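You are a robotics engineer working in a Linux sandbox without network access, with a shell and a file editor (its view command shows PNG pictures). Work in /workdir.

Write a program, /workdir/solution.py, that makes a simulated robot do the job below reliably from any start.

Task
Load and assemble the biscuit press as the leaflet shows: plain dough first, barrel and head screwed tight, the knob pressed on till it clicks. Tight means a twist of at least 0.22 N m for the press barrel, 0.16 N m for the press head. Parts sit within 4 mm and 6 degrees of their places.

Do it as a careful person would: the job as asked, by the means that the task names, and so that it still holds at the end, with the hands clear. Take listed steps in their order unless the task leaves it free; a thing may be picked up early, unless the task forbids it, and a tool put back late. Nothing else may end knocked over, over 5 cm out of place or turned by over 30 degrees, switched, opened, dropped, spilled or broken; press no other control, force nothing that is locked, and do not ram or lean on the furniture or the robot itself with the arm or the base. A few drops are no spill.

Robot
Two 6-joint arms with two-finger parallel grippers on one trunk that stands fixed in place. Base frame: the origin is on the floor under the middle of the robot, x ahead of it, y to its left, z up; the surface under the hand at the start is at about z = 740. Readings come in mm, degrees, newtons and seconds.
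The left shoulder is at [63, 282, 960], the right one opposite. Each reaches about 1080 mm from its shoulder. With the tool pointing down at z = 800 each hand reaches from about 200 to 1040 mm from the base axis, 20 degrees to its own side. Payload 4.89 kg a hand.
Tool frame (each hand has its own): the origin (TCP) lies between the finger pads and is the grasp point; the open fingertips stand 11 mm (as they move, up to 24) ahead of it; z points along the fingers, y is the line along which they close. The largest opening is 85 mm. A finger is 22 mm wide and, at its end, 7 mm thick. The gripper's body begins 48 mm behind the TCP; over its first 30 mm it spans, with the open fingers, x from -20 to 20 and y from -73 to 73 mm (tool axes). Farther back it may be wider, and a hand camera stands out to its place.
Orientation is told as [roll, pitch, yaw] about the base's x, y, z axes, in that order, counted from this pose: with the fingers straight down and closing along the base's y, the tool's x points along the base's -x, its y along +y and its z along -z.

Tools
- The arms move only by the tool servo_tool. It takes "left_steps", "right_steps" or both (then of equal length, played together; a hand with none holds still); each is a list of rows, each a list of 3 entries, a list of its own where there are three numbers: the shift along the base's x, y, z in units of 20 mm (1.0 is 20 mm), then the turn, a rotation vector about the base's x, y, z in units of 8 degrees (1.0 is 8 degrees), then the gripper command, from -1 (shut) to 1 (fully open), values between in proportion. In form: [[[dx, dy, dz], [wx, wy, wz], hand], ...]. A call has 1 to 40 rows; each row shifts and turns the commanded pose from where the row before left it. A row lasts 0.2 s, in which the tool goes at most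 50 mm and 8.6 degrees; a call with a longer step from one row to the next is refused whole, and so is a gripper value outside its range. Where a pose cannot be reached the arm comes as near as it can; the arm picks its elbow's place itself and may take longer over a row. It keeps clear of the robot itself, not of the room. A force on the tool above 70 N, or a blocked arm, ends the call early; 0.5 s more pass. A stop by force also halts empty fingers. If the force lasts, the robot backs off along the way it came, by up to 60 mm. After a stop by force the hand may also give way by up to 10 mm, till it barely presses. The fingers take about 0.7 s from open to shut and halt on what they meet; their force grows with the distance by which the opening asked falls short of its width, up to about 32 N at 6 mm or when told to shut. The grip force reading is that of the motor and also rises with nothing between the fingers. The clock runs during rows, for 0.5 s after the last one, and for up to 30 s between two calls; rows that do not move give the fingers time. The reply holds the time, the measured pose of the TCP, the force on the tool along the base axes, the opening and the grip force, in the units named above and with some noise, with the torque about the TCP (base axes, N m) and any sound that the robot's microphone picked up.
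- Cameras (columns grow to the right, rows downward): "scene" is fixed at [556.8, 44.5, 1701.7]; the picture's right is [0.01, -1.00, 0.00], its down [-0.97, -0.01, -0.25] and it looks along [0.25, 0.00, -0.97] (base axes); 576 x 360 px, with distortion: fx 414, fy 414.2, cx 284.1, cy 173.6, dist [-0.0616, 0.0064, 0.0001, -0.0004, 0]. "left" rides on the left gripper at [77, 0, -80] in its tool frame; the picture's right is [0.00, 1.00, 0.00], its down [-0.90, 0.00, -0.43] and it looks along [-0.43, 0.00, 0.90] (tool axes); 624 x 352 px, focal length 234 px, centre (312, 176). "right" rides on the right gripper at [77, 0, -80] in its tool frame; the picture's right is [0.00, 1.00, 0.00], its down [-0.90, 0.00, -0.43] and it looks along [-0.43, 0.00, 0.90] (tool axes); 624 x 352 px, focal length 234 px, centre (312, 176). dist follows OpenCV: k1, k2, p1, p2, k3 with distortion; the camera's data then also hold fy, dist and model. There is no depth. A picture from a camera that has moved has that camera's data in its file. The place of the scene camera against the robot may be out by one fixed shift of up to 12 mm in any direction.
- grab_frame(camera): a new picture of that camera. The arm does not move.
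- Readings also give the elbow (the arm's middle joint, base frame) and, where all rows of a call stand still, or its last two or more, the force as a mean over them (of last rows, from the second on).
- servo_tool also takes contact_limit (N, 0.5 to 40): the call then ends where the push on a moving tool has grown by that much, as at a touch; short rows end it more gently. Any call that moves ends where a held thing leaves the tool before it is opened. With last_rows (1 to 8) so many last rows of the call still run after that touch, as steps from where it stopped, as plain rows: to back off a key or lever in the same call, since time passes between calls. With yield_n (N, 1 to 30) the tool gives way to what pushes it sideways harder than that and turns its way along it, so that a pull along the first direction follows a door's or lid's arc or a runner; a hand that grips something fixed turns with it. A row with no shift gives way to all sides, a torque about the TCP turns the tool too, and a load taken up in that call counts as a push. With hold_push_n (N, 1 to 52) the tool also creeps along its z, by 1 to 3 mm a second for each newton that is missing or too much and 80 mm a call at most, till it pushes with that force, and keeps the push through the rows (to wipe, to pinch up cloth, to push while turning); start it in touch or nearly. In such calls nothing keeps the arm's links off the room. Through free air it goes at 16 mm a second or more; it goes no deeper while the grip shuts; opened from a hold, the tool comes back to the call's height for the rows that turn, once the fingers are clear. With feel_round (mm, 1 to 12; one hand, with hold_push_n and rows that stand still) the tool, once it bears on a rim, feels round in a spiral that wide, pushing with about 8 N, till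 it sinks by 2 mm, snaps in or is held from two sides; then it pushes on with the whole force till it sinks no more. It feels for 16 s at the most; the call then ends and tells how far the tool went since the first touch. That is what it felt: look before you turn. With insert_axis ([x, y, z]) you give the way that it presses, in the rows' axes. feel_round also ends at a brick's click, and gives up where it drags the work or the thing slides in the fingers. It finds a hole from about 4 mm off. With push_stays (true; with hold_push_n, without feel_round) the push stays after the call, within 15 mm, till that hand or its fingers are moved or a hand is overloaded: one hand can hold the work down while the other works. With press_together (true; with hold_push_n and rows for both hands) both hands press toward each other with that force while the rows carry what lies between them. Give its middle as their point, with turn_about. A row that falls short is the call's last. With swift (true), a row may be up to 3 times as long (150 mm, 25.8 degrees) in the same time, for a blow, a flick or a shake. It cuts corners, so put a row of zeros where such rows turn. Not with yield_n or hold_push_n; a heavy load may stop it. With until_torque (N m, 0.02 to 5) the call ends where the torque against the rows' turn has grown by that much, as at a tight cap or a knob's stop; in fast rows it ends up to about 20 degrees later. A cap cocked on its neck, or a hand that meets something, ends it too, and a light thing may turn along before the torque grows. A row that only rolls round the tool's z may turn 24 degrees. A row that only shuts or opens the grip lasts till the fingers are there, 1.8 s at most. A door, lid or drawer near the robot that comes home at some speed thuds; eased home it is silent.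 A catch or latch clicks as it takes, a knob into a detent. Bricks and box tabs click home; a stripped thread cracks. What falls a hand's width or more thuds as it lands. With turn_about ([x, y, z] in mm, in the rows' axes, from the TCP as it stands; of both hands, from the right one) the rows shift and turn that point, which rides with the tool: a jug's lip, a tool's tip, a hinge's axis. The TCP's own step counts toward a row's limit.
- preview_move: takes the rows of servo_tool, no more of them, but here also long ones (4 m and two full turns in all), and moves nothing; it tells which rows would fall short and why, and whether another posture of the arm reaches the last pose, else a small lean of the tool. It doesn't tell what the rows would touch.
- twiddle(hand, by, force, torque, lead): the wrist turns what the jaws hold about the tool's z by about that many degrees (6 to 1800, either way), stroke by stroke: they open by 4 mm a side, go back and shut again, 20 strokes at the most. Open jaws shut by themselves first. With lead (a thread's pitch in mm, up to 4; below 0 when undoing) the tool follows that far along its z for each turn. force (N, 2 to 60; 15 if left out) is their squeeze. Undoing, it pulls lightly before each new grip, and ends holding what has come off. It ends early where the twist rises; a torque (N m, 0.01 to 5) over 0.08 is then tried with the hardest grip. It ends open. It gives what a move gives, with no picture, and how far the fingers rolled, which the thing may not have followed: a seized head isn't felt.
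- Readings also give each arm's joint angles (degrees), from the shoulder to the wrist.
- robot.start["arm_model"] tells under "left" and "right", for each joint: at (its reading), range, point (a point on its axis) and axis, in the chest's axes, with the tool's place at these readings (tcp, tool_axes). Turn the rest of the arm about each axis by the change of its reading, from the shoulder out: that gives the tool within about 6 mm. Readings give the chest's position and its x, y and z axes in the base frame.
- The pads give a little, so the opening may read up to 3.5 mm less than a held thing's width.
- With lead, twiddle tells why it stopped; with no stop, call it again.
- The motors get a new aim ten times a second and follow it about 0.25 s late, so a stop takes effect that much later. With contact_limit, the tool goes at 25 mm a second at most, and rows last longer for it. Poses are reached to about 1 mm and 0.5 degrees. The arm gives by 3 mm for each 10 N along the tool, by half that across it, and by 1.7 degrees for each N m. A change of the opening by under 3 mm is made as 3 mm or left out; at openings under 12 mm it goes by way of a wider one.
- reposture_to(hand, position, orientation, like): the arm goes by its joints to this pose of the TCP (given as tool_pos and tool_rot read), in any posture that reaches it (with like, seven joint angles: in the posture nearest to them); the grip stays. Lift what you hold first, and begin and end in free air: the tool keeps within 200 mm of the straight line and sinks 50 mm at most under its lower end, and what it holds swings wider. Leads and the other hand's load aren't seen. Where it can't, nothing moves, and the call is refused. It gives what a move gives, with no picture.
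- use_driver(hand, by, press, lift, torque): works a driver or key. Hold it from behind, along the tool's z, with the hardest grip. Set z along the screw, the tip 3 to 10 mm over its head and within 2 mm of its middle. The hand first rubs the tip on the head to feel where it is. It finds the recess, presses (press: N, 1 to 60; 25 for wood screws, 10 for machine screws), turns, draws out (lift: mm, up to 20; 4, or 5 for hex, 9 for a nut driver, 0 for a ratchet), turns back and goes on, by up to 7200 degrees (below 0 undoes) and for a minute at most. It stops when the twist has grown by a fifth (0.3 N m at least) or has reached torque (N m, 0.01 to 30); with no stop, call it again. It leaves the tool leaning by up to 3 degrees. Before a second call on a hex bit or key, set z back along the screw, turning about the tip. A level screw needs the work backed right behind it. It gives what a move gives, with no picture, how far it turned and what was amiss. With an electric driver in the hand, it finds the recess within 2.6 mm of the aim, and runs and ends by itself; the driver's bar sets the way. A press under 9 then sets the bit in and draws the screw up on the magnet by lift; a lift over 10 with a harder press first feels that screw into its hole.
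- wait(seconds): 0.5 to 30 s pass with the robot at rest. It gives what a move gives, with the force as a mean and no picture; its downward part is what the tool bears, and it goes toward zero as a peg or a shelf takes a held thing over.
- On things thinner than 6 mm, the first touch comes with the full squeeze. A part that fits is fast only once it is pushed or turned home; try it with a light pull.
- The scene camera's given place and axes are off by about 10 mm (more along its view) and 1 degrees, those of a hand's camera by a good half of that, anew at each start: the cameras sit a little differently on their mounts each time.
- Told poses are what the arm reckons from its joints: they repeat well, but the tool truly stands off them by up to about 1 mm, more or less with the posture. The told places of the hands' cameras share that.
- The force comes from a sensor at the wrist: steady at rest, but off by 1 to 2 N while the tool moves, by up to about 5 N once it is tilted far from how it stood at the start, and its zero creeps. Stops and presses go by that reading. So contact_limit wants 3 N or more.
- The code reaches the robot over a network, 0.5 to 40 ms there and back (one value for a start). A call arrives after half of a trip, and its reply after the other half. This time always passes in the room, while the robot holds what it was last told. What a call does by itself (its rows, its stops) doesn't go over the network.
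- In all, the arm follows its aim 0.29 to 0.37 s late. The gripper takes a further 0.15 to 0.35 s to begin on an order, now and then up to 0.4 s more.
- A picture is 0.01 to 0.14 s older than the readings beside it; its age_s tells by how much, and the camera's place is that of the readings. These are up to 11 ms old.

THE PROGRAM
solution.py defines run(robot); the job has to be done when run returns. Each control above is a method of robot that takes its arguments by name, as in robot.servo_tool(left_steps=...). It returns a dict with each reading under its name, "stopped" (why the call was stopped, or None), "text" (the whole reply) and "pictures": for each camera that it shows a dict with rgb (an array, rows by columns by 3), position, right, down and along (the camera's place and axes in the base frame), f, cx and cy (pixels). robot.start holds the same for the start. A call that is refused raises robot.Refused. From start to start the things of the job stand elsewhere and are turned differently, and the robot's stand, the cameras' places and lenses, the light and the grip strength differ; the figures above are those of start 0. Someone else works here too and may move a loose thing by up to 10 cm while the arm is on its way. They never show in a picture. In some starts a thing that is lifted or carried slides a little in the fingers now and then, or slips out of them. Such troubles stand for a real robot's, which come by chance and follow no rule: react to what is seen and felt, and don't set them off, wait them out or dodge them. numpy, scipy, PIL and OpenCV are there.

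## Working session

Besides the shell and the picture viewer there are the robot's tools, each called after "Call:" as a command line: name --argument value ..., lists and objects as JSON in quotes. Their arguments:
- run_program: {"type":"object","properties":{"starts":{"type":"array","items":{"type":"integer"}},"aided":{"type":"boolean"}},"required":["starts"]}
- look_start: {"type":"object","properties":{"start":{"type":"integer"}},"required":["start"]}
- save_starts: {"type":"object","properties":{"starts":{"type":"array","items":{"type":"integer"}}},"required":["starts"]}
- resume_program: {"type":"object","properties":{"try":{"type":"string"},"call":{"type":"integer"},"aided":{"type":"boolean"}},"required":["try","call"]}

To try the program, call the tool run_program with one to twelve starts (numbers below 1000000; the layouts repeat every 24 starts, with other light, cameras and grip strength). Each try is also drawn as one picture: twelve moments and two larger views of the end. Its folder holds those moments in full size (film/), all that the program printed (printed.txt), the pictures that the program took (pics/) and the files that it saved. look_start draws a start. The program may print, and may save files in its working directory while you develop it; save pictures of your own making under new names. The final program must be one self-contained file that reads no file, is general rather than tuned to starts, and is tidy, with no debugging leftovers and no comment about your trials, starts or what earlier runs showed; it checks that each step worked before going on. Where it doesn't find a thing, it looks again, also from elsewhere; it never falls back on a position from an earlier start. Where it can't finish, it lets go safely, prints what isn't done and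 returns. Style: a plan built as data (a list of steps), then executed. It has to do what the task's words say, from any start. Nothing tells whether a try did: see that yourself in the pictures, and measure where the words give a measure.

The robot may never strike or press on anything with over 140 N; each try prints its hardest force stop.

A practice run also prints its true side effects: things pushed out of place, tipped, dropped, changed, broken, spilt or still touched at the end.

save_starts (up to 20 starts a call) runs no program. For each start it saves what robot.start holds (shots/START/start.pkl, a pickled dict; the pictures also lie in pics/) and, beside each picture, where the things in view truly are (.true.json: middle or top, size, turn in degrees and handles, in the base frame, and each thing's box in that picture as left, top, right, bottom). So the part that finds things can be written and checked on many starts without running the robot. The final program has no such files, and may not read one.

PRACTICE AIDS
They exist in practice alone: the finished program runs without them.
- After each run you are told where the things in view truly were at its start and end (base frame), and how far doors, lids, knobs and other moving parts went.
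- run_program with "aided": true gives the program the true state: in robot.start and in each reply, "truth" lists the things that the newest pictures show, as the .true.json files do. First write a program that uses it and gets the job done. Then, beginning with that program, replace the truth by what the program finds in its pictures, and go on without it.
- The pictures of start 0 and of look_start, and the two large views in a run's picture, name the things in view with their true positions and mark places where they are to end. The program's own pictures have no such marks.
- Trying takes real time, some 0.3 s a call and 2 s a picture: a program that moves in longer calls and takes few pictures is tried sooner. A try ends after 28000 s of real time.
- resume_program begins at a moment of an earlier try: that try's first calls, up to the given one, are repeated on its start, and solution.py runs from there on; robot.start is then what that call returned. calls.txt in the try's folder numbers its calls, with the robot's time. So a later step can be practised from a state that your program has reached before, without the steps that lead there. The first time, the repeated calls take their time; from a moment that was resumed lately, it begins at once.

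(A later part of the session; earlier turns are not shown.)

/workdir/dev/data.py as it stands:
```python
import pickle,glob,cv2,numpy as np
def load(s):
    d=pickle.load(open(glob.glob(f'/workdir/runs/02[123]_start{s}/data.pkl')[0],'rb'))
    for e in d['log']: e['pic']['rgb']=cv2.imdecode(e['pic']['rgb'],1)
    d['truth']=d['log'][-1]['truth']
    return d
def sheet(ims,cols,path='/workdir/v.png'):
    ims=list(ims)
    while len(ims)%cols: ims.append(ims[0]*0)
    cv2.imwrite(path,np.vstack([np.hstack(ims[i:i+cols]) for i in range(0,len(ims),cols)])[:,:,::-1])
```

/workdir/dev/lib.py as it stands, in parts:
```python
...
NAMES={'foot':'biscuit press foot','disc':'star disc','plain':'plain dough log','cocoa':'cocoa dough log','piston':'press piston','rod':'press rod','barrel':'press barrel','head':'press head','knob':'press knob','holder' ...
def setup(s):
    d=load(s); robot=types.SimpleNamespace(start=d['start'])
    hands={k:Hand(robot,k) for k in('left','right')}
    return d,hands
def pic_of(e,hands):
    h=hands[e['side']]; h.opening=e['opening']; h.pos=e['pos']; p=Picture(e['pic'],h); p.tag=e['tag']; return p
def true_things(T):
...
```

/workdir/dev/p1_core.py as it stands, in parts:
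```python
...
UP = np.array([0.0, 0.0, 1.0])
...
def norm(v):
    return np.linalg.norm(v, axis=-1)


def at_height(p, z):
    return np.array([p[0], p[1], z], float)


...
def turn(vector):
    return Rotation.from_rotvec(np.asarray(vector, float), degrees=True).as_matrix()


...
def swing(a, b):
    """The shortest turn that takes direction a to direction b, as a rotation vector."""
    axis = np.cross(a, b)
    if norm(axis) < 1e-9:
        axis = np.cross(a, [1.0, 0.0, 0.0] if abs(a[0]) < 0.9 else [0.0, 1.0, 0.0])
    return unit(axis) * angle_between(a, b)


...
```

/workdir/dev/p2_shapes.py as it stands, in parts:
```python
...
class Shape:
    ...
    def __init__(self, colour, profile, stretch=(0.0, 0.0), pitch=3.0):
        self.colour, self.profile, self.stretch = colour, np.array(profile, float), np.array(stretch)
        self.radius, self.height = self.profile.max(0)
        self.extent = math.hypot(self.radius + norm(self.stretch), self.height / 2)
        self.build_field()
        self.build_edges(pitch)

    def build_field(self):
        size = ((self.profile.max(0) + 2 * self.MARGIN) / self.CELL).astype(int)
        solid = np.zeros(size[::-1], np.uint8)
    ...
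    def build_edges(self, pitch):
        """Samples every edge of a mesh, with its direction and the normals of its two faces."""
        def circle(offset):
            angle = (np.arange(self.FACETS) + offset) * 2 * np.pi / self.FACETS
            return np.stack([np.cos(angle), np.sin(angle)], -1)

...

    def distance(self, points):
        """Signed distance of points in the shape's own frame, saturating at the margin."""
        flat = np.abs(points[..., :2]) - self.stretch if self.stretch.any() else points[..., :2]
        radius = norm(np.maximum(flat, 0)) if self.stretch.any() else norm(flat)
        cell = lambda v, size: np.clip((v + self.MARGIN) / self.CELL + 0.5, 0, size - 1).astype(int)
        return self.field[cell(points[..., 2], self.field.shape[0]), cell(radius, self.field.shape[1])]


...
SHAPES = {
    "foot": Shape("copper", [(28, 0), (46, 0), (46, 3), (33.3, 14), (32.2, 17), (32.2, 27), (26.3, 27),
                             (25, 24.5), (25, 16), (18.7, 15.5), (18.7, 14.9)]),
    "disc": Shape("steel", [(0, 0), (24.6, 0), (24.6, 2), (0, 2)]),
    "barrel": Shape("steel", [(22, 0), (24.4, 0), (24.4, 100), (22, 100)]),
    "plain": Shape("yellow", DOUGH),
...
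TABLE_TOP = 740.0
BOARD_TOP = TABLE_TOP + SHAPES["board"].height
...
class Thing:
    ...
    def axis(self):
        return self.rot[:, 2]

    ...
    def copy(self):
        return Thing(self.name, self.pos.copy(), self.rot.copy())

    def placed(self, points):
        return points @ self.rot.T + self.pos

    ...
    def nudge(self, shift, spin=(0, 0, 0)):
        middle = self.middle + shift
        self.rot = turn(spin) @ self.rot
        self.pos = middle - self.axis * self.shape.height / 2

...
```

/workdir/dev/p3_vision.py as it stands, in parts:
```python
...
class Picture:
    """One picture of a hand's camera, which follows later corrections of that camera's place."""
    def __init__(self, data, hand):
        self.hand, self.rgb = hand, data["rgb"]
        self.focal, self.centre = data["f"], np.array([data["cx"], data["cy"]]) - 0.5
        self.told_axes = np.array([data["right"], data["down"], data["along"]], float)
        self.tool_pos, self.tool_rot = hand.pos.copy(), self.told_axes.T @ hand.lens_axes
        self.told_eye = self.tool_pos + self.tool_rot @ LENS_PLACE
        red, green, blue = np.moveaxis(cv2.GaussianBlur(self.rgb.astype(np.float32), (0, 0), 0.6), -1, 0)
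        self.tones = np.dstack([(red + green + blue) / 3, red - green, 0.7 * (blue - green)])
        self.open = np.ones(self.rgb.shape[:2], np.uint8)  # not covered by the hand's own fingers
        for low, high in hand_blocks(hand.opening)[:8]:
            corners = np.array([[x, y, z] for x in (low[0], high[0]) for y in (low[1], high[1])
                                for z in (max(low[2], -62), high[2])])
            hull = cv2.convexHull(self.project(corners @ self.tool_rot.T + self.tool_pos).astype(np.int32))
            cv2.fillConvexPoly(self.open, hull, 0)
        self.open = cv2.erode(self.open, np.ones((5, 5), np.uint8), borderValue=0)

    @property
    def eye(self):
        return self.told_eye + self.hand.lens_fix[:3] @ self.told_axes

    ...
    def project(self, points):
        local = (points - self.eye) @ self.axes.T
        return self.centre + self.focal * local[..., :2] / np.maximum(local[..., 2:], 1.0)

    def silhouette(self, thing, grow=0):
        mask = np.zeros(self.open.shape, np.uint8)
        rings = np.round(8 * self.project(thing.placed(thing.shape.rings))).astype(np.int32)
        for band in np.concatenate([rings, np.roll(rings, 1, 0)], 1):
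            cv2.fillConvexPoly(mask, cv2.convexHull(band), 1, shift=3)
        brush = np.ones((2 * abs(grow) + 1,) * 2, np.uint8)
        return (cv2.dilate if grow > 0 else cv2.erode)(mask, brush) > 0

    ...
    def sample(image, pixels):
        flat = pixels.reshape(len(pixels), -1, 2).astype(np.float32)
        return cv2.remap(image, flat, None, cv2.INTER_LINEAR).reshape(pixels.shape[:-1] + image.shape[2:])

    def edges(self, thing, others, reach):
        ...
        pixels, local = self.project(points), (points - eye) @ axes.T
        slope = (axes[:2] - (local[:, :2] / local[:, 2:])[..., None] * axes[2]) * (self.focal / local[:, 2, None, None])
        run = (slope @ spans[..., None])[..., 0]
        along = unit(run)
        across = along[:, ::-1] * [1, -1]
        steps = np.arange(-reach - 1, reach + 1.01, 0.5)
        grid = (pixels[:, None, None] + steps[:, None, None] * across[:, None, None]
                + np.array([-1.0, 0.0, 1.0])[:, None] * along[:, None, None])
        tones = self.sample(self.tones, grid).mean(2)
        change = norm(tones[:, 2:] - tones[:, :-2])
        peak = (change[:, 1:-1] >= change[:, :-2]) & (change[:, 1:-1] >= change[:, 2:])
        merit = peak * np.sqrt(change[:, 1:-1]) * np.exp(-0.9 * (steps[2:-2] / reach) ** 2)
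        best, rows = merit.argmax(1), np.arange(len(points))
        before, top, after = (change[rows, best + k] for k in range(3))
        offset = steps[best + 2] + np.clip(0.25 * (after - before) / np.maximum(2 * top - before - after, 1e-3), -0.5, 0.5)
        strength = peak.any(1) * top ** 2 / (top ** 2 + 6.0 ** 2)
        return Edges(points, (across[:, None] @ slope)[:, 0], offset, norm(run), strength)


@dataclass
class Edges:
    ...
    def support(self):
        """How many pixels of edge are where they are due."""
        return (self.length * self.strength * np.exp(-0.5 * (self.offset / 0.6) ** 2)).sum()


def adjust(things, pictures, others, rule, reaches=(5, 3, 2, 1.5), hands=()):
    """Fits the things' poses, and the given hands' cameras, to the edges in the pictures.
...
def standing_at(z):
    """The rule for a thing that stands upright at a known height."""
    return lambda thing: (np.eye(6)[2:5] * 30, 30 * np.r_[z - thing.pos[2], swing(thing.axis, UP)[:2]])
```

View /workdir/v.png

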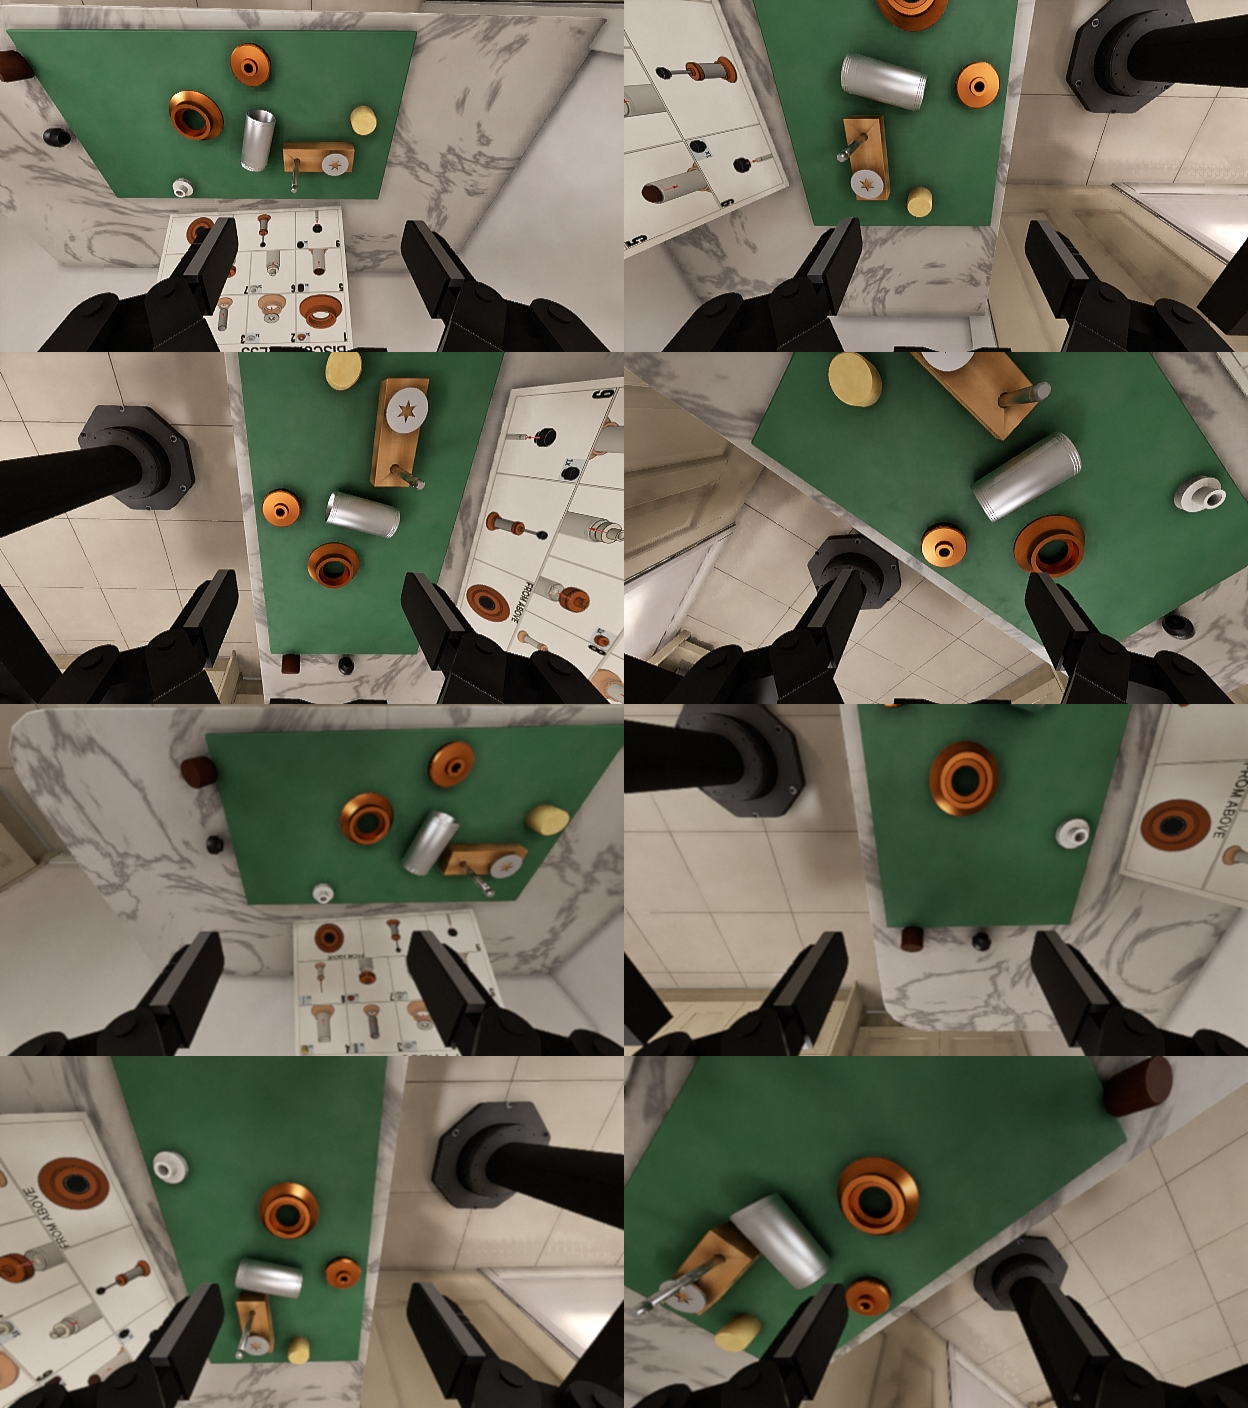

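```bash
cd /workdir/dev; cat t_hough.py | head -50; cat > t_gmm.py <<'E'
import pickle,numpy as np
X=pickle.load(open('col.pkl','rb')); rng=np.random.default_rng(0)
print({k:len(v) for k,v in X.items()})
for k,v in X.items():
    v=v[rng.integers(len(v),size=20000)]
    c=v[:,:3]/v[:,3:6]; s=c.sum(1)+0.15
    f=np.c_[np.log(s/3.15),(c[:,0]-c[:,1])/s,(c[:,1]-c[:,2])/s]
    K=2 if not('barrel' in k or k in('foot','head','rod')) else 3
    m=f[np.argsort(f[:,0])[[(2*i+1)*len(f)//(2*K) for i in range(K)]]]; sd=np.tile(f.std(0),(K,1)); w=np.ones(K)/K
    for it in range(60):
        p=w*np.exp(-0.5*(((f[:,None]-m)/sd)**2).sum(-1))/sd.prod(1)/15.7; r=p/(p.sum(1,keepdims=True)+0.1)
        n=r.sum(0); w=n/len(f); m=r.T@f/n[:,None]; sd=np.sqrt((r[...,None]*(f[:,None]-m)**2).sum(0)/n[:,None])+1e-3
    print(k.ljust(12),*[f'{a:.2f}{b.round(2).tolist()}{c.round(3).tolist()}' for a,b,c in zip(w,m,sd)])
E
python t_gmm.py
```

```text
from lib import *
import pickle
cal=pickle.load(open('cal.pkl','rb'))
keys=sys.argv[1].split(','); acc={}
for s in range(96,120):
    d,H=setup(s)
    for k in H: H[k].lens_fix=cal[s][k]
    P=[pic_of(e,H) for e in d['log']]; T=true_things(d['truth']); o=list(T.values())
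    for k in keys:
        if k not in T or T[k].tilt>3: continue
        for p in P:
            t=T[k].copy()
            if norm(t.middle-p.eye)>300: continue
            uv=p.project(t.middle)
            if not(50<uv[0]<574 and 45<uv[1]<200): continue
            adjust([t],[p],o,standing_at(t.pos[2]))
            sh=t.shape; r=np.arange(0,sh.radius+4,0.25); h=np.arange(max(-2,sh.height-38),sh.height+3,0.25); a=np.arange(24)*np.pi/12
            Pt=t.pos+np.stack(np.broadcast_arrays(r[None,:,None]*np.cos(a),r[None,:,None]*np.sin(a),h[:,None,None]),-1)
            g=np.sqrt((cv2.Sobel(p.tones,-1,1,0)**2+cv2.Sobel(p.tones,-1,0,1)**2).sum(-1))
            v=p.sample(g,p.project(Pt)).mean(-1); acc.setdefault(k,[r,h,0,0]); acc[k][2]+=v/v.max(); acc[k][3]+=1
ims=[]
for k,(r,h,v,n) in acc.items():
    v=v/v.max(); im=cv2.applyColorMap((v**1.5*255).astype(np.uint8)[::-1],cv2.COLORMAP_TURBO)[:,:,::-1]; im=np.ascontiguousarray(cv2.resize(im,None,fx=3,fy=3,interpolation=cv2.INTER_CUBIC))
    pr=SHAPES[k].profile; cv2.polylines(im,[np.stack([pr[:,0]*12,(h[-1]-pr[:,1])*12],-1).astype(np.int32)+1],True,(255,255,255),1)
    pk=(v==cv2.dilate(v,np.ones((7,7))))&(v>0.3); print(k,n,[(float(r[j]),float(h[i]),round(float(v[i,j]),2)) for i,j in zip(*np.nonzero(pk))])
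    c=np.zeros((500,620,3),np.uint8); c[:im.shape[0],:im.shape[1]]=im; ims.append(c)
sheet(ims,3)
{'marble': 72900, 'board': 72900, 'foot': 63750, 'plain': 44700, 'cocoa': 48150, 'piston': 47400, 'rod': 35550, 'barrel lying': 29100, 'head': 53100, 'knob': 45000, 'holder': 54150, 'disc': 6600, 'barrel': 26700}
marble       0.07[-0.26, 0.01, 0.01][0.147, 0.007, 0.012] 0.91[0.01, -0.0, -0.0][0.113, 0.005, 0.005]
board        0.74[-0.73, -0.16, 0.1][0.161, 0.013, 0.01] 0.24[-0.56, -0.14, 0.08][0.125, 0.015, 0.012]
foot         0.27[-1.37, 0.34, 0.17][0.257, 0.102, 0.04] 0.47[-0.77, 0.25, 0.17][0.195, 0.024, 0.017] 0.20[-0.38, 0.16, 0.14][0.304, 0.051, 0.018]
plain        0.30[-0.53, 0.04, 0.14][0.31, 0.016, 0.02] 0.66[0.05, 0.02, 0.1][0.095, 0.01, 0.014]
cocoa        0.37[-1.55, 0.1, 0.06][0.699, 0.081, 0.032] 0.59[-1.47, 0.2, 0.08][0.381, 0.039, 0.02]
piston       0.24[-0.66, -0.01, 0.02][0.326, 0.021, 0.017] 0.74[0.07, -0.01, -0.0][0.17, 0.007, 0.007]
rod          0.18[-0.95, -0.06, 0.07][0.195, 0.041, 0.021] 0.27[-0.6, -0.02, 0.03][0.166, 0.021, 0.015] 0.55[-0.16, -0.01, -0.0][0.221, 0.01, 0.01]
barrel lying 0.17[-0.96, -0.06, 0.04][0.316, 0.051, 0.037] 0.16[-0.4, -0.01, 0.01][0.172, 0.023, 0.014] 0.66[0.04, -0.01, -0.01][0.217, 0.009, 0.01]
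head         0.19[-1.65, 0.19, 0.18][0.398, 0.153, 0.041] 0.46[-0.73, 0.26, 0.16][0.174, 0.029, 0.016] 0.26[-0.3, 0.15, 0.14][0.256, 0.049, 0.021]
knob         0.25[-2.1, -0.04, 0.04][0.412, 0.037, 0.03] 0.73[-1.45, 0.0, -0.01][0.428, 0.016, 0.017]
holder       0.42[-0.75, 0.11, 0.14][0.237, 0.024, 0.016] 0.52[-0.32, 0.1, 0.11][0.135, 0.018, 0.012]
disc         0.35[-0.2, 0.0, 0.0][0.051, 0.006, 0.005] 0.64[0.0, -0.01, -0.01][0.075, 0.006, 0.006]
barrel       0.26[-1.75, -0.17, 0.12][0.437, 0.051, 0.04] 0.32[-0.86, -0.11, 0.07][0.18, 0.041, 0.025] 0.40[-0.74, -0.02, 0.01][0.792, 0.022, 0.022]
```

```bash
cd /workdir/dev; python - <<'E'
import re
s=open('p2_shapes.py').read()
s=s.replace('''        self.build_edges(pitch)

''','''        self.build_edges(pitch)
        self.build_skin()

''',1)
s=s.replace('''    def distance(self, points):
        """Signed distance of points in the shape''','''    def build_skin(self, count=120):
        """A few points spread evenly over the surface."""
        following = np.roll(self.profile, -1, 0)
        girth = self.profile[:, 0] + following[:, 0] + self.stretch.sum()
        area = np.r_[0, np.cumsum(norm(following - self.profile) * girth)]
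        share = np.linspace(0, area[-1], count + 2)[1:-1]
        radius, z = (np.interp(share, area, np.r_[values, values[0]]) for values in self.profile.T)
        ring = np.stack([np.cos(2.4 * np.arange(count)), np.sin(2.4 * np.arange(count))], -1)
        self.skin = np.c_[ring * radius[:, None] + np.clip(1.3 * ring, -1, 1) * self.stretch, z]

    def distance(self, points):
        """Signed distance of points in the shape''',1)
open('p2_shapes.py','w').write(s)
s=open('p3_vision.py').read()
s=s.replace('''        self.open = cv2.erode(self.open, np.ones((5, 5), np.uint8), borderValue=0)
''','''        self.open = cv2.erode(self.open, np.ones((5, 5), np.uint8), borderValue=0)
        self.odds = {}
''',1)
open('p3_vision.py','w').write(s)
E
cat > p4_finding.py <<'E'


# ------------------------------------------------------------------------------------- finding

# The shades of each colour: mean, then spread, of log brightness, redness and yellowness.
COLOURS = {
    "marble": [(-0.15, 0.0, 0.0, 0.35, 0.015, 0.015)],
    "green": [(-0.75, -0.15, 0.10, 0.45, 0.025, 0.02)],
    "copper": [(-1.3, 0.32, 0.17, 0.45, 0.10, 0.04), (-0.7, 0.23, 0.16, 0.3, 0.045, 0.022),
               (-0.2, 0.15, 0.14, 0.3, 0.05, 0.025)],
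    "yellow": [(0.0, 0.025, 0.10, 0.25, 0.015, 0.02), (-0.55, 0.04, 0.14, 0.35, 0.02, 0.025)],
    "brown": [(-1.5, 0.18, 0.07, 0.5, 0.06, 0.025)],
    "white": [(0.1, -0.01, 0.0, 0.2, 0.012, 0.012), (-0.6, -0.01, 0.015, 0.35, 0.02, 0.02)],
    "steel": [(-0.1, -0.01, 0.0, 0.35, 0.015, 0.015), (-0.8, -0.05, 0.04, 0.5, 0.05, 0.03),
              (-1.8, -0.15, 0.11, 0.45, 0.06, 0.04)],
    "black": [(-1.65, 0.0, 0.0, 0.5, 0.025, 0.025)],
    "tan": [(-0.5, 0.10, 0.125, 0.33, 0.022, 0.02)],
}
SEARCH_ORDER = ["foot", "holder", "head", "plain", "cocoa", "knob", "barrel", "disc", "rod", "piston"]
IN_HOLDER = {"disc": (30.0, 40.0), "rod": (40.0, 6.0)}  # distance from its middle, height of the underside
REVERSIBLE = ("disc", "barrel", "plain", "cocoa")
GOOD_MATCH = 0.55


def find_board(pictures):
    """The board, roughly, from its green; None unless the pictures show all of it."""
    cell, origin = 4.0, np.array([200.0, -1000.0])
    seen = np.zeros((500, 300), np.uint8)
    ground = np.stack([*np.meshgrid(np.arange(300), np.arange(500)), np.zeros(seen.shape)], -1) * cell
    for picture in pictures:
        red, green, blue = np.moveaxis(cv2.GaussianBlur(picture.rgb.astype(np.float32), (0, 0), 1.0), -1, 0)
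        mask = ((green > 1.25 * red + 4) & (green > 1.08 * blue + 2)).astype(np.uint8)
        seen |= picture.sample(mask, picture.project(ground + at_height(origin, BOARD_TOP)))
    count, labels, stats, _ = cv2.connectedComponentsWithStats(cv2.morphologyEx(seen, cv2.MORPH_OPEN, np.ones((3, 3))))
    if count < 2:
        return None
    patch = np.argwhere(labels == 1 + stats[1:, cv2.CC_STAT_AREA].argmax())[:, ::-1] * cell + origin
    centre, size, angle = cv2.minAreaRect(patch.astype(np.float32))
    if norm(np.sort(size) - 2 * SHAPES["board"].stretch) > 60:
        return None
    return Thing("board", at_height(centre, TABLE_TOP), turn(((angle + 45) % 90 - 45) * UP))


def peaks(score, count, apart):
    score, found = score.copy(), []
    for _ in range(count):
        found.append(np.unravel_index(score.argmax(), score.shape))
        cv2.circle(score, (int(found[-1][1]), int(found[-1][0])), int(apart), -1e9, -1)
    return found


class Scene:
    """What is known of the things on the table, and how to find them in pictures."""

    def __init__(self, board):
        self.board = board
        self.things = {}
        self.white = {}  # each camera's colour of the table top

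    def floor(self, points):
        local = (points - self.board.pos) @ self.board.rot
        return np.where((np.abs(local[..., :2]) < self.board.shape.stretch + 1).all(-1), BOARD_TOP, TABLE_TOP)

    def others(self, *names):
        return [thing for name, thing in self.things.items() if name not in names]

    def calibrate(self, hand, pictures):
        """Corrects a camera's place by the board's edges and takes its white from the table top."""
        board = self.board
        adjust([board], pictures, self.others(), standing_at(TABLE_TOP), (12, 8, 5, 3, 2), [hand])
        strip = board.placed(np.array([[x, y * side, 0.0] for x in range(-140, 141, 10)
                                       for y in range(315, 376, 10) for side in (-1, 1)]))
        shades = [p.sample(p.rgb, pixels)[p.sample(p.open, pixels) > 0] for p in pictures for pixels in [p.project(strip)]]
        self.white[hand.side] = np.median(np.vstack(shades), 0).astype(np.float32)

    def odds(self, picture, colour):
        """For each pixel, the log odds that it shows this colour and not the bare board or table."""
        if not picture.odds:
            rgb = cv2.GaussianBlur(picture.rgb.astype(np.float32), (0, 0), 0.8) / self.white[picture.hand.side]
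            total = rgb.sum(-1) + 0.15
            looks = np.dstack([np.log(total / 3.15), -np.diff(rgb) / total[..., None]])
            chance = {name: sum((1 + (((looks - shade[:3]) / shade[3:]) ** 2).sum(-1) / 6) ** -4.5 / shade[3:].prod()
                                for shade in np.float32(shades)) / len(shades) for name, shades in COLOURS.items()}
            bare = (chance["green"] * picture.silhouette(self.board, 3)
                    + chance["marble"] * ~picture.silhouette(self.board, -3) + 0.1 * sum(chance.values()) + 5)
            picture.odds = {name: np.log(value / bare + 0.1) * picture.open for name, value in chance.items()}
        return picture.odds[colour]

    def unexplained(self, picture, name):
        """The odds for a thing's colour, but nothing where another known thing is seen."""
        odds = self.odds(picture, SHAPES[name].colour).copy()
        for other in self.others(name, *["holder"] * (name in IN_HOLDER)):
            odds[picture.silhouette(other, 1)] = 0
        return odds

    def seat_in_holder(self, thing):
        """The height at which the holder would carry the thing, if it is over the holder."""
        holder = self.things.get("holder")
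        if thing.name in IN_HOLDER and holder and thing.tilt < 20 and holder.distance(at_height(thing.pos, holder.middle[2])) < 0:
            return holder.pos[2] + IN_HOLDER[thing.name][1]
        return None

    def resting(self, thing):
        """The rule for a thing that rests on what is below it."""
        seat = self.seat_in_holder(thing)
        if seat is not None:
            rows, sides = standing_at(seat)(thing)
            weight = np.array([1, 0.03, 0.03] if thing.name == "rod" else [1, 1, 1])
            return rows * weight[:, None], sides * weight
        points = thing.placed(thing.shape.rings).reshape(-1, 3)
        gaps = points[:, 2] - self.floor(points)
        if abs(thing.tilt - 90) > 80:
            level = swing(thing.axis, UP * np.sign(thing.axis[2]))[:2]
            bottom = thing.middle[2] - thing.shape.height / 2
            return np.eye(6)[2:5] * 30, 30 * np.r_[self.floor(points).max() - bottom, level]
        return np.r_[UP, np.radians(np.cross(points[gaps.argmin()] - thing.middle, UP))][None] * 2, -2 * gaps.min()[None]

    def match(self, thing, pictures):
        """How well the pictures bear out a pose, by colour and by edges: about 1 at best."""
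        colours, support, length = [], 0.0, 1e-6
        for picture in pictures:
            odds = picture.sample(self.unexplained(picture, thing.name), picture.project(thing.placed(thing.shape.skin)))
            colours.append(odds[odds != 0])
            edges = picture.edges(thing, self.others(), 1.5)
            if edges is not None:
                support, length = support + edges.support, length + edges.length.sum()
        colours = np.concatenate(colours)
        self.parts = (colours.sum() / (len(colours) + 20), support / length)
        return 0.2 * colours.sum() / (len(colours) + 20) + support / (length + 20)

    def fit(self, thing, pictures, reaches=(5, 3, 2, 1.5)):
        adjust([thing], pictures, self.others(), self.resting, reaches)
        if thing.name in REVERSIBLE and thing.tilt > 90:
            thing.nudge(0, 180 * thing.rot[:, 0])
        return self.match(thing, pictures)

    def ground(self, cell):
        """A grid over the part of the table where things may be."""
        x, y = np.meshgrid(np.arange(-190, 200, cell), np.arange(-460, 460, cell))
        return self.board.placed(np.stack([x, y, 0 * x], -1))

    def by_colour(self, name, pictures):
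        """Likely poses: resting poses around the spots of the thing's colour, tuned to cover it."""
        shape, random = SHAPES[name], np.random.default_rng(0)
        odds = [self.unexplained(picture, name) for picture in pictures]
        colour_at = lambda points: sum(p.sample(image, p.project(points)) for p, image in zip(pictures, odds))
        ground = self.ground(3.0)
        ground[..., 2] = self.floor(ground) + min(shape.radius, shape.height / 2)
        score = cv2.GaussianBlur(np.maximum(colour_at(ground), 0), (0, 0), shape.extent / 8)
        tilts = [0] if name == "holder" else [0, 27, 90] if name in REVERSIBLE else [0, 27, 60, 90, 120, 180]
        found = []
        for spot in peaks(score, 3, shape.extent / 2.5):
            for tilt in tilts:
                tries = np.c_[np.tile(ground[spot][:2], (12, 1)), np.arange(12) * 30]
                for spread in (1, 0.6, 0.3, 0.15):
                    tries = np.repeat(tries, 10, 0)
                    tries += spread * random.normal(size=tries.shape) * [shape.extent / 3, shape.extent / 3, 25]
                    rots = turn(tries[:, 2:] * UP) @ turn([0, tilt, 0])
                    points = (shape.skin - UP * shape.height / 2) @ rots.transpose(0, 2, 1) + (tries * [1, 1, 0])[:, None]
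                    height = (self.floor(points) - points[..., 2]).max(1)
                    merit = colour_at(points + height[:, None, None] * UP).mean(1)
                    best = np.argsort(-merit)[:12]
                    tries = tries[best]
                middle, rot = at_height(tries[0], height[best[0]]), rots[best[0]]
                found.append((merit[best[0]], Thing(name, middle - rot[:, 2] * shape.height / 2, rot)))
        found.sort(key=lambda pair: -pair[0])
        return [thing for _, thing in found[:5]]

    def by_rims(self, name, pictures, cell=1.5):
        """Likely upright poses, from round edges of the right size at the right heights."""
        profile, ground, found = SHAPES[name].profile, self.ground(cell), []
        rims = profile[(profile[:, 1] > np.roll(profile[:, 1], 1)) & (profile[:, 0] > np.roll(profile[:, 0], -1))]
        offsets = np.mgrid[-33:34, -33:34][::-1].astype(np.float32) * cell
        distance = np.hypot(*offsets) + 1e-3
        for floor in (BOARD_TOP, TABLE_TOP):
            score = 0
            for radius, height in rims:
                tensor = 0
                for picture in pictures:
                    pixels = picture.project(ground + (floor - TABLE_TOP + height) * UP)
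                    flat = picture.sample(picture.tones, pixels)
                    dx, dy = cv2.Sobel(flat, -1, 1, 0), cv2.Sobel(flat, -1, 0, 1)
                    weight = picture.sample(picture.open, pixels) / ((dx ** 2 + dy ** 2).sum(-1) + 40.0 ** 2)
                    tensor = tensor + np.stack([(dx ** 2 - dy ** 2).sum(-1), (2 * dx * dy).sum(-1)]) * weight
                ring = np.exp(-((distance - radius) / cell) ** 2)
                kernels = np.stack([offsets[0] ** 2 - offsets[1] ** 2, 2 * offsets[0] * offsets[1]]) * ring / distance ** 2
                score = score + sum(cv2.filter2D(part, -1, kernel) for part, kernel in zip(tensor, kernels)) / ring.sum()
            found += [Thing(name, at_height(ground[spot], floor)) for spot in peaks(score, 3, 15)]
        return found

    def in_holder(self, name, pictures):
        if name not in IN_HOLDER or "holder" not in self.things:
            return []
        along, height = IN_HOLDER[name]
        return [Thing(name, self.things["holder"].placed(np.array([side * along, 0, height]))) for side in (-1, 1)]

    def search(self, names, pictures):
        """Looks for these things afresh; one that is not found is left out of the known things."""
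        for name in names:
            self.things.pop(name, None)
        for name in sorted(names, key=SEARCH_ORDER.index):
            best, best_match = None, GOOD_MATCH
            for source in (self.in_holder, self.by_colour, self.by_rims):
                for thing in source(name, pictures):
                    match = self.fit(thing, pictures)
                    skin = thing.placed(thing.shape.skin)
                    solid = self.others(*["holder"] * (name in IN_HOLDER))
                    self.log.append((name, source.__name__, thing, match, self.parts))
                    if match > best_match and all(other.distance(skin).min() > -3 for other in solid):
                        best, best_match = thing, match
                if best_match > GOOD_MATCH + 0.2:
                    break
            if best:
                self.things[name] = best
E
cat > t_det.py <<'E'
from lib import *
import pickle
from multiprocessing import Pool
cv2.setNumThreads(1)
def one(s):
    d,H=setup(s); out=[]; t0=time.time()
    b0=find_board([Picture(d['start']['pictures'][k],H[k]) for k in H]); T=true_things(d['truth'])
    P=[pic_of(e,H) for e in d['log']]; S=[p for p in P if p.tag=='survey']
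    out.append(f'{s} board0 {None if b0 is None else (b0.pos-T["board"].pos).round(0)}')
    sc=Scene(find_board(S)); sc.log=[]
    for h in H.values(): sc.calibrate(h,[p for p in S if p.hand is h])
    sc.search(SEARCH_ORDER,S)
    for k in SEARCH_ORDER:
        o=d['truth'][NAMES[k]]; t=sc.things.get(k)
        L=[l for l in sc.log if l[0]==k]
        wrong=max([l[3] for l in L if norm(l[2].middle-o['centre'])>12],default=0)
        if t is None: out.append(f'  MISSING {k} '+str([(l[1],round(l[3],2),np.round(l[4],2).tolist(),round(norm(l[2].middle-o["centre"]))) for l in sorted(L,key=lambda l:-l[3])[:2]])); continue
        l=[l for l in L if l[2] is t][0]; e=t.middle-o['centre']; e[2]*=k!='holder'
        tt=o['tilt'] if not(k in REVERSIBLE and o['tilt']>90) else 180-o['tilt']
        flag=norm(e)>2.5 or abs(t.tilt-tt)>3
        out.append((k,l[3],l[4][0],l[4][1],wrong,norm(e)))
        if flag: out.append(f'  OFF {k} {e.round(1)} tilt {t.tilt:.0f}/{tt} {l[1]} {l[3]:.2f}')
    out[0]+=f' {time.time()-t0:.0f}s'
    return out
if __name__=='__main__':
    ss=[int(a) for a in sys.argv[1:]] or range(96,120); A={}
    for out in Pool(2).imap(one,ss):
        for o in out:
            if isinstance(o,str): print(o)
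            else: A.setdefault(o[0],[]).append(o[1:])
    for k,v in A.items(): v=np.array(v); print(k.ljust(7),'min',v.min(0).round(2)[:3],'med',np.median(v,0).round(2),'max',v.max(0).round(2)[3:])
E
OMP_NUM_THREADS=1 OPENBLAS_NUM_THREADS=1 python t_det.py 116 112
```

```text
116 board0 [-5.  3.  0.] 15s
  OFF cocoa [-1.6 -5.8 -3.1] tilt 87/27 by_colour 0.63
  OFF knob [-2.2 -2.9 -0.3] tilt 72/90 by_colour 0.75
  OFF barrel [-0.1  0.1  2.7] tilt 89/90 by_colour 0.72
  MISSING disc [('in_holder', np.float64(0.54), [-0.01, 0.55], 2), ('by_rims', np.float64(0.5), [0.0, 0.71], 209)]
  MISSING rod [('by_colour', np.float64(0.39), [0.49, 0.31], 76), ('by_colour', np.float64(0.3), [0.34, 0.24], 75)]
112 board0 [-5. -1.  0.] 16s
  MISSING holder [('by_colour', np.float64(0.53), [0.71, 0.4], 6), ('by_colour', np.float64(0.52), [0.72, 0.38], 6)]
  OFF cocoa [ 6.5 -4.2 -1.5] tilt 0/87 by_colour 0.58
  OFF knob [-23.1 211.1   0.5] tilt 0/0 by_rims 0.57
  MISSING disc [('by_colour', np.float64(0.45), [0.0, 0.48], 149), ('by_rims', np.float64(0.37), [-0.25, 0.45], 163)]
  MISSING rod [('by_rims', np.float64(0.31), [-0.92, 0.5], 7), ('by_colour', np.float64(0.22), [0.09, 0.21], 80)]
  MISSING piston [('by_rims', np.float64(0.61), [0.0, 0.63], 410), ('by_colour', np.float64(0.39), [0.57, 0.28], 531)]
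foot    min [0.89 1.58 0.56] med [0.94 1.62 0.62 0.46 1.32] max [0.52 2.  ]
holder  min [0.64 0.6  0.53] med [0.64 0.6  0.53 0.25 0.59] max [0.25 0.59]
head    min [0.79 1.28 0.53] med [0.79 1.32 0.53 0.26 1.49] max [0.51 2.42]
plain   min [0.88 1.74 0.55] med [0.9  1.77 0.56 0.   1.21] max [0.   1.54]
cocoa   min [0.58 1.02 0.39] med [0.6  1.02 0.42 0.5  7.32] max [0.51 7.88]
knob    min [0.57 0.   0.6 ] med [  0.66   0.44   0.6    0.64 107.99] max [  0.72 212.33]
barrel  min [0.58 0.03 0.58] med [0.65 0.27 0.6  0.21 1.74] max [0.25 2.68]
piston  min [0.76 1.42 0.48] med [0.76 1.42 0.48 0.   1.65] max [0.   1.65]
```

```bash
cd /workdir/dev; cat > t_odds.py <<'E'
from lib import *
ims=[]
for a in sys.argv[1:]:
    s,i=map(int,a.split(':')); d,H=setup(s)
    P=[pic_of(e,H) for e in d['log']]; S=[p for p in P if p.tag=='survey']
    sc=Scene(find_board(S))
    for h in H.values(): sc.calibrate(h,[p for p in S if p.hand is h])
    p=P[i]; cols=dict(copper=(255,100,0),yellow=(255,255,0),brown=(255,0,255),white=(255,255,255),steel=(0,200,255),black=(0,0,255),tan=(0,255,0))
    o=np.stack([sc.odds(p,c) for c in cols],-1)
    im=(np.array(list(cols.values()))[o.argmax(-1)]*np.clip(o.max(-1,keepdims=True)/2,0,1)).astype(np.uint8)
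    ims+=[p.rgb,im]
sheet(ims,2)
E
python t_odds.py 112:0 112:6 112:7 116:6
```

```text
(no output)
```

View /workdir/v.png

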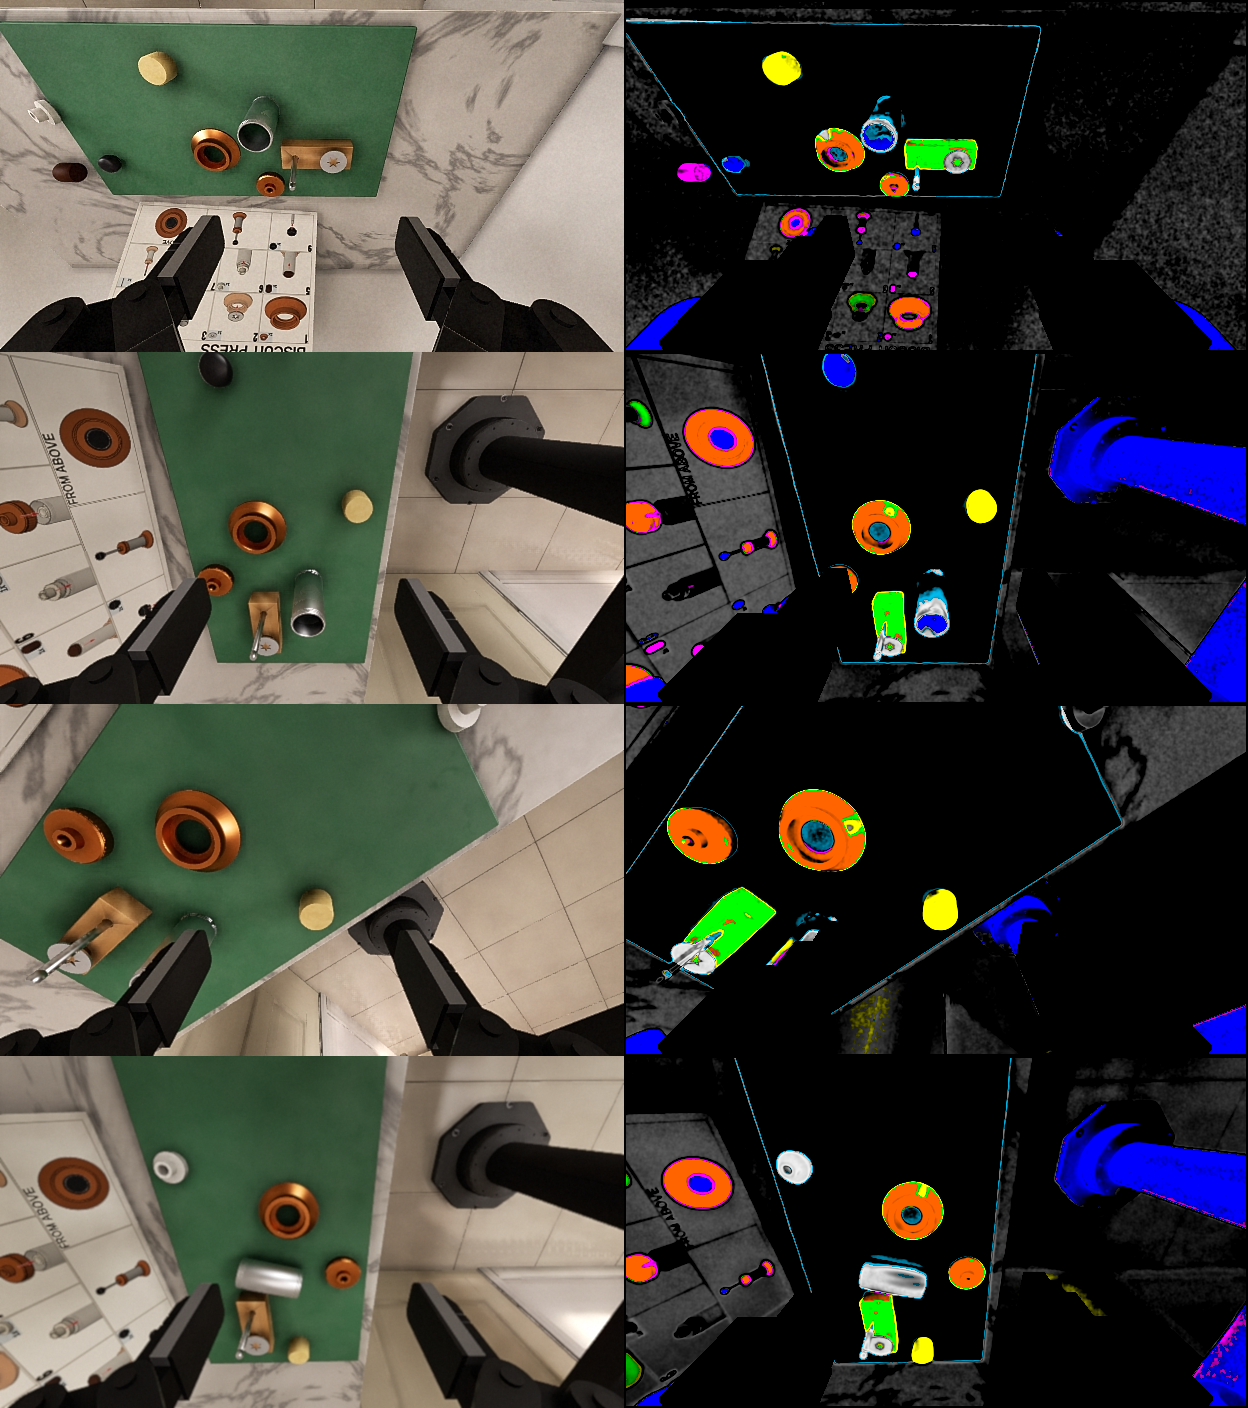

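```bash
cd /workdir/dev; python - <<'E'
s=open('p3_vision.py').read()
old=s[s.index('        tones = self.sample(self.tones, grid).mean(2)'):s.index('        return Edges(')]
new='''        tones = self.sample(self.tones, grid)
        change = norm((tones[:, 2:] - tones[:, :-2]).mean(2))
        skew = norm(tones[:, 2:-2, 2] - tones[:, 2:-2, 0]) / 2
        middle = change[:, 1:-1]
        clear = np.maximum(middle ** 2 - 2.5 * skew ** 2, 0) / (middle ** 2 + 5.0 ** 2)
        clear *= (middle >= change[:, :-2]) & (middle >= change[:, 2:])
        best, rows = (np.sqrt(middle * clear) * np.exp(-0.9 * (steps[2:-2] / reach) ** 2)).argmax(1), np.arange(len(points))
        before, top, after = (change[rows, best + k] for k in range(3))
        offset = steps[best + 2] + np.clip(0.25 * (after - before) / np.maximum(2 * top - before - after, 1e-3), -0.5, 0.5)
        strength = clear[rows, best]
'''
s=s.replace(old,new).replace('(self.offset / 0.6)','(self.offset / 0.8)')
open('p3_vision.py','w').write(s)
s=open('p4_finding.py').read()
old=s[s.index('            bare = ('):s.index('        return picture.odds[colour]')]
new='''            bare = (chance["green"] * picture.silhouette(self.board, 3)
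                    + chance["marble"] * ~picture.silhouette(self.board, -3)
                    + 0.1 * sum(chance[name] for name in ("copper", "yellow", "brown", "tan")) + 5)
            chance["steel"] += 0.3 * chance["green"] + 0.2 * chance["black"]  # it mirrors what is around it
            picture.odds = {name: np.log(np.minimum(value / bare, 10) + 0.1) * picture.open for name, value in chance.items()}
'''
s=s.replace(old,new)
s=s.replace('''            colours.append(odds[odds != 0])
            edges = picture.edges(thing, self.others(), 1.5)
            if edges is not None:
                support, length = support + edges.support, length + edges.length.sum()
''','''            colours.append(odds[odds != 0])
            edges = picture.edges(thing, self.others(), 2)
            if edges is not None:
                support, length = support + edges.support, length + edges.length.sum()
''')
s=s.replace('GOOD_MATCH = 0.55','GOOD_MATCH = 0.4').replace('GOOD_MATCH + 0.2','GOOD_MATCH + 0.25')
open('p4_finding.py','w').write(s)
E
sed -i 's/round(l\[3\],2)/round(float(l[3]),2)/' t_det.py
export OMP_NUM_THREADS=1 OPENBLAS_NUM_THREADS=1; python t_det.py | grep -v board0
```

```text
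  OFF plain [1.9 1.6 0.5] tilt 0/0 by_colour 1.11
  OFF knob [-0.5  1.7  3.8] tilt 27/0 by_colour 0.75
  OFF barrel [0.7 1.7 2.5] tilt 89/90 by_colour 1.09
  OFF piston [ 3.8 -1.6  0. ] tilt 0/0 by_colour 0.91
  OFF head [ 2.2 -2.4  0. ] tilt 0/0 by_colour 0.83
  OFF knob [-60.6  27.6   0.5] tilt 0/0 by_colour 0.77
  OFF disc [2.6 0.4 0. ] tilt 0/0 in_holder 0.89
  MISSING rod [('by_rims', 0.39, [-0.73, 0.55], 1), ('in_holder', 0.38, [-0.73, 0.54], 1)]
  MISSING piston [('by_rims', 0.74, [0.59, 0.63], 1), ('by_rims', 0.74, [0.58, 0.63], 1)]
  OFF knob [-36.8 111.9   0.5] tilt 0/0 by_colour 0.71
  MISSING rod [('by_rims', 0.33, [-0.68, 0.48], 1), ('in_holder', 0.33, [-0.68, 0.48], 1)]
  MISSING piston [('by_rims', 0.75, [1.02, 0.56], 0), ('by_rims', 0.75, [1.0, 0.56], 0)]
  OFF knob [-155.7  194.     0.5] tilt 0/0 by_colour 0.75
  OFF rod [  26.  -396.6  -41.7] tilt 121/0 by_colour 0.40
  MISSING piston [('by_rims', 0.89, [1.06, 0.69], 1), ('by_rims', 0.88, [1.04, 0.69], 1)]
  OFF knob [ 94.9 308.4   6.5] tilt 0/90 by_rims 0.70
  OFF barrel [-0.4  0.1  2.7] tilt 89/90 by_colour 1.14
  OFF head [-2.5  1.1  0. ] tilt 0/0 by_rims 0.69
  OFF cocoa [ 4.8 -3.3  0.5] tilt 0/0 by_colour 0.66
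  OFF knob [67.  91.   0.5] tilt 0/0 by_rims 0.70
  MISSING piston [('by_rims', 0.62, [0.51, 0.53], 2), ('by_rims', 0.53, [0.42, 0.45], 5)]
  OFF foot [ 3.9 -1.8  0.5] tilt 0/0 by_colour 0.87
  OFF plain [8.3 0.9 0.5] tilt 0/0 by_colour 0.71
  OFF knob [-144.1  137.3    0.5] tilt 0/0 by_rims 0.76
  MISSING rod [('by_rims', 0.33, [-0.29, 0.4], 4), ('in_holder', 0.32, [-0.54, 0.44], 1)]
  MISSING piston [('by_rims', 0.86, [1.03, 0.67], 1), ('by_rims', 0.86, [1.02, 0.67], 1)]
  OFF knob [-171.3  189.1    0.5] tilt 0/0 by_colour 0.71
  MISSING rod [('by_rims', 0.36, [-0.41, 0.45], 0), ('in_holder', 0.36, [-0.42, 0.45], 0)]
  MISSING piston [('by_rims', 0.69, [0.74, 0.55], 2), ('by_rims', 0.69, [0.74, 0.55], 2)]
  OFF knob [-54.8 210.4   0.5] tilt 0/0 by_rims 0.73
  MISSING rod [('in_holder', 0.35, [-0.54, 0.47], 1), ('by_colour', 0.34, [1.16, 0.11], 366)]
  OFF piston [ 2.   1.3 -0. ] tilt 180/0 by_colour 0.70
  OFF knob [-114.9  223.8   12.5] tilt 0/180 by_colour 0.71
  MISSING rod [('by_colour', 0.36, [1.22, 0.12], 458), ('by_rims', 0.35, [-0.79, 0.53], 1)]
  MISSING piston [('by_rims', 0.84, [0.88, 0.68], 2), ('by_rims', 0.84, [0.87, 0.68], 2)]
  MISSING rod [('by_rims', 0.38, [-0.52, 0.5], 2), ('by_rims', 0.38, [-0.52, 0.5], 2)]
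  OFF barrel [-0.9  0.4  2.7] tilt 89/90 by_colour 1.14
  OFF knob [-179.6   90.4   12.5] tilt 0/0 by_colour 0.75
  MISSING piston [('by_rims', 0.85, [0.78, 0.71], 2), ('by_rims', 0.85, [0.79, 0.71], 2)]
  OFF head [ 4.6 -1.5  0. ] tilt 0/0 by_colour 0.70
  OFF knob [-136.2  166.1    0.5] tilt 0/0 by_colour 0.72
  MISSING piston [('by_rims', 0.62, [0.61, 0.5], 2), ('by_rims', 0.57, [0.59, 0.46], 1)]
  OFF cocoa [ 0.2 -0.4  2.7] tilt 7/0 by_colour 0.76
  MISSING rod [('by_colour', 0.37, [1.19, 0.14], 363), ('by_colour', 0.31, [1.16, 0.09], 359)]
  OFF piston [ 1.3 -2.4  0. ] tilt 0/0 by_colour 0.83
  OFF holder [ 0.9  2.5 -0. ] tilt 0/0 by_colour 0.84
  OFF cocoa [1.3 2.2 0.5] tilt 0/0 by_colour 0.87
  OFF cocoa [ 7.  -4.2 -1.5] tilt 0/87 by_colour 0.58
  OFF knob [-23.1 211.1   0.5] tilt 0/0 by_rims 0.64
  MISSING rod [('by_colour', 0.38, [1.36, 0.11], 354), ('by_colour', 0.37, [1.35, 0.11], 353)]
  MISSING piston [('by_rims', 0.6, [0.0, 0.62], 410), ('by_rims', 0.42, [-0.04, 0.44], 247)]
  OFF plain [3.4 2.3 0.5] tilt 0/0 by_colour 0.80
  OFF knob [ 16.1 275.9   0.5] tilt 0/0 by_rims 0.77
  MISSING rod [('by_rims', 0.37, [-0.44, 0.47], 2), ('in_holder', 0.37, [-0.44, 0.47], 2)]
  OFF knob [60.3 23.2  4.4] tilt 55/0 by_colour 0.71
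  OFF disc [-0.4  2.9  0. ] tilt 0/0 in_holder 0.87
  MISSING rod [('by_rims', 0.26, [-0.51, 0.37], 5), ('by_rims', 0.26, [-0.51, 0.37], 5)]
  MISSING piston [('by_rims', 0.58, [0.96, 0.4], 5), ('by_rims', 0.57, [0.83, 0.41], 3)]
  MISSING rod [('in_holder', 0.35, [-0.33, 0.42], 3), ('by_rims', 0.35, [-0.3, 0.42], 3)]
  MISSING piston [('by_rims', 0.47, [0.0, 0.48], 229), ('by_rims', 0.46, [0.0, 0.47], 230)]
  OFF cocoa [-1.8 -6.6 -3. ] tilt 87/27 by_colour 0.62
  OFF knob [-45.3 270.8   6.5] tilt 0/90 by_rims 0.77
  OFF barrel [ 0.1 -0.   2.6] tilt 89/90 by_colour 1.03
  MISSING rod [('by_colour', 0.35, [1.37, 0.08], 253), ('by_colour', 0.35, [1.1, 0.14], 428)]
  OFF head [ 1.2 -3.1 -0. ] tilt 0/0 by_colour 0.74
  OFF knob [-49.4 100.2   0.5] tilt 0/0 by_rims 0.71
  MISSING rod [('by_colour', 0.33, [1.1, 0.12], 420), ('by_colour', 0.33, [0.31, 0.28], 427)]
  MISSING piston [('by_rims', 0.75, [0.71, 0.61], 2), ('by_rims', 0.74, [0.7, 0.61], 2)]
  OFF plain [-1.5  0.1  4.2] tilt 12/0 by_colour 0.91
  OFF knob [-85.4 126.3  12.5] tilt 0/0 by_colour 0.71
  OFF rod [ -71.6 -423.5  -56.8] tilt 90/0 by_colour 0.44
  MISSING piston [('by_rims', 0.8, [0.85, 0.65], 2), ('by_rims', 0.8, [0.84, 0.65], 2)]
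  OFF head [2.6 0.3 0. ] tilt 0/0 by_colour 0.74
  MISSING rod [('in_holder', 0.39, [-0.45, 0.49], 1), ('by_rims', 0.39, [-0.45, 0.49], 1)]
foot    min [0.84 1.36 0.53] med [0.97 1.62 0.65 0.4  1.36] max [0.57 4.37]
holder  min [0.5  0.54 0.4 ] med [0.71 0.84 0.56 0.12 0.68] max [0.56 2.65]
head    min [0.62 0.99 0.42] med [0.78 1.27 0.51 0.   1.66] max [0.51 4.88]
plain   min [0.71 1.4  0.45] med [0.96 1.84 0.61 0.   1.47] max [0.   8.36]
cocoa   min [0.58 0.83 0.39] med [0.77 1.06 0.58 0.   1.03] max [0.57 8.26]
knob    min [0.64 0.   0.4 ] med [  0.75   1.32   0.47   0.71 135.37] max [  0.77 322.7 ]
barrel  min [0.67 0.95 0.45] med [0.88 1.3  0.61 0.49 1.41] max [0.58 3.13]
disc    min [0.84 1.32 0.56] med [ 0.89  1.53  0.6  -0.23  1.18] max [-0.2   2.91]
rod     min [ 0.4  -0.54  0.09] med [ 0.44 -0.41  0.53  0.39  1.58] max [  0.44 433.25]
piston  min [0.7  1.45 0.42] med [0.93 2.06 0.53 0.   1.45] max [0.54 4.12]
```

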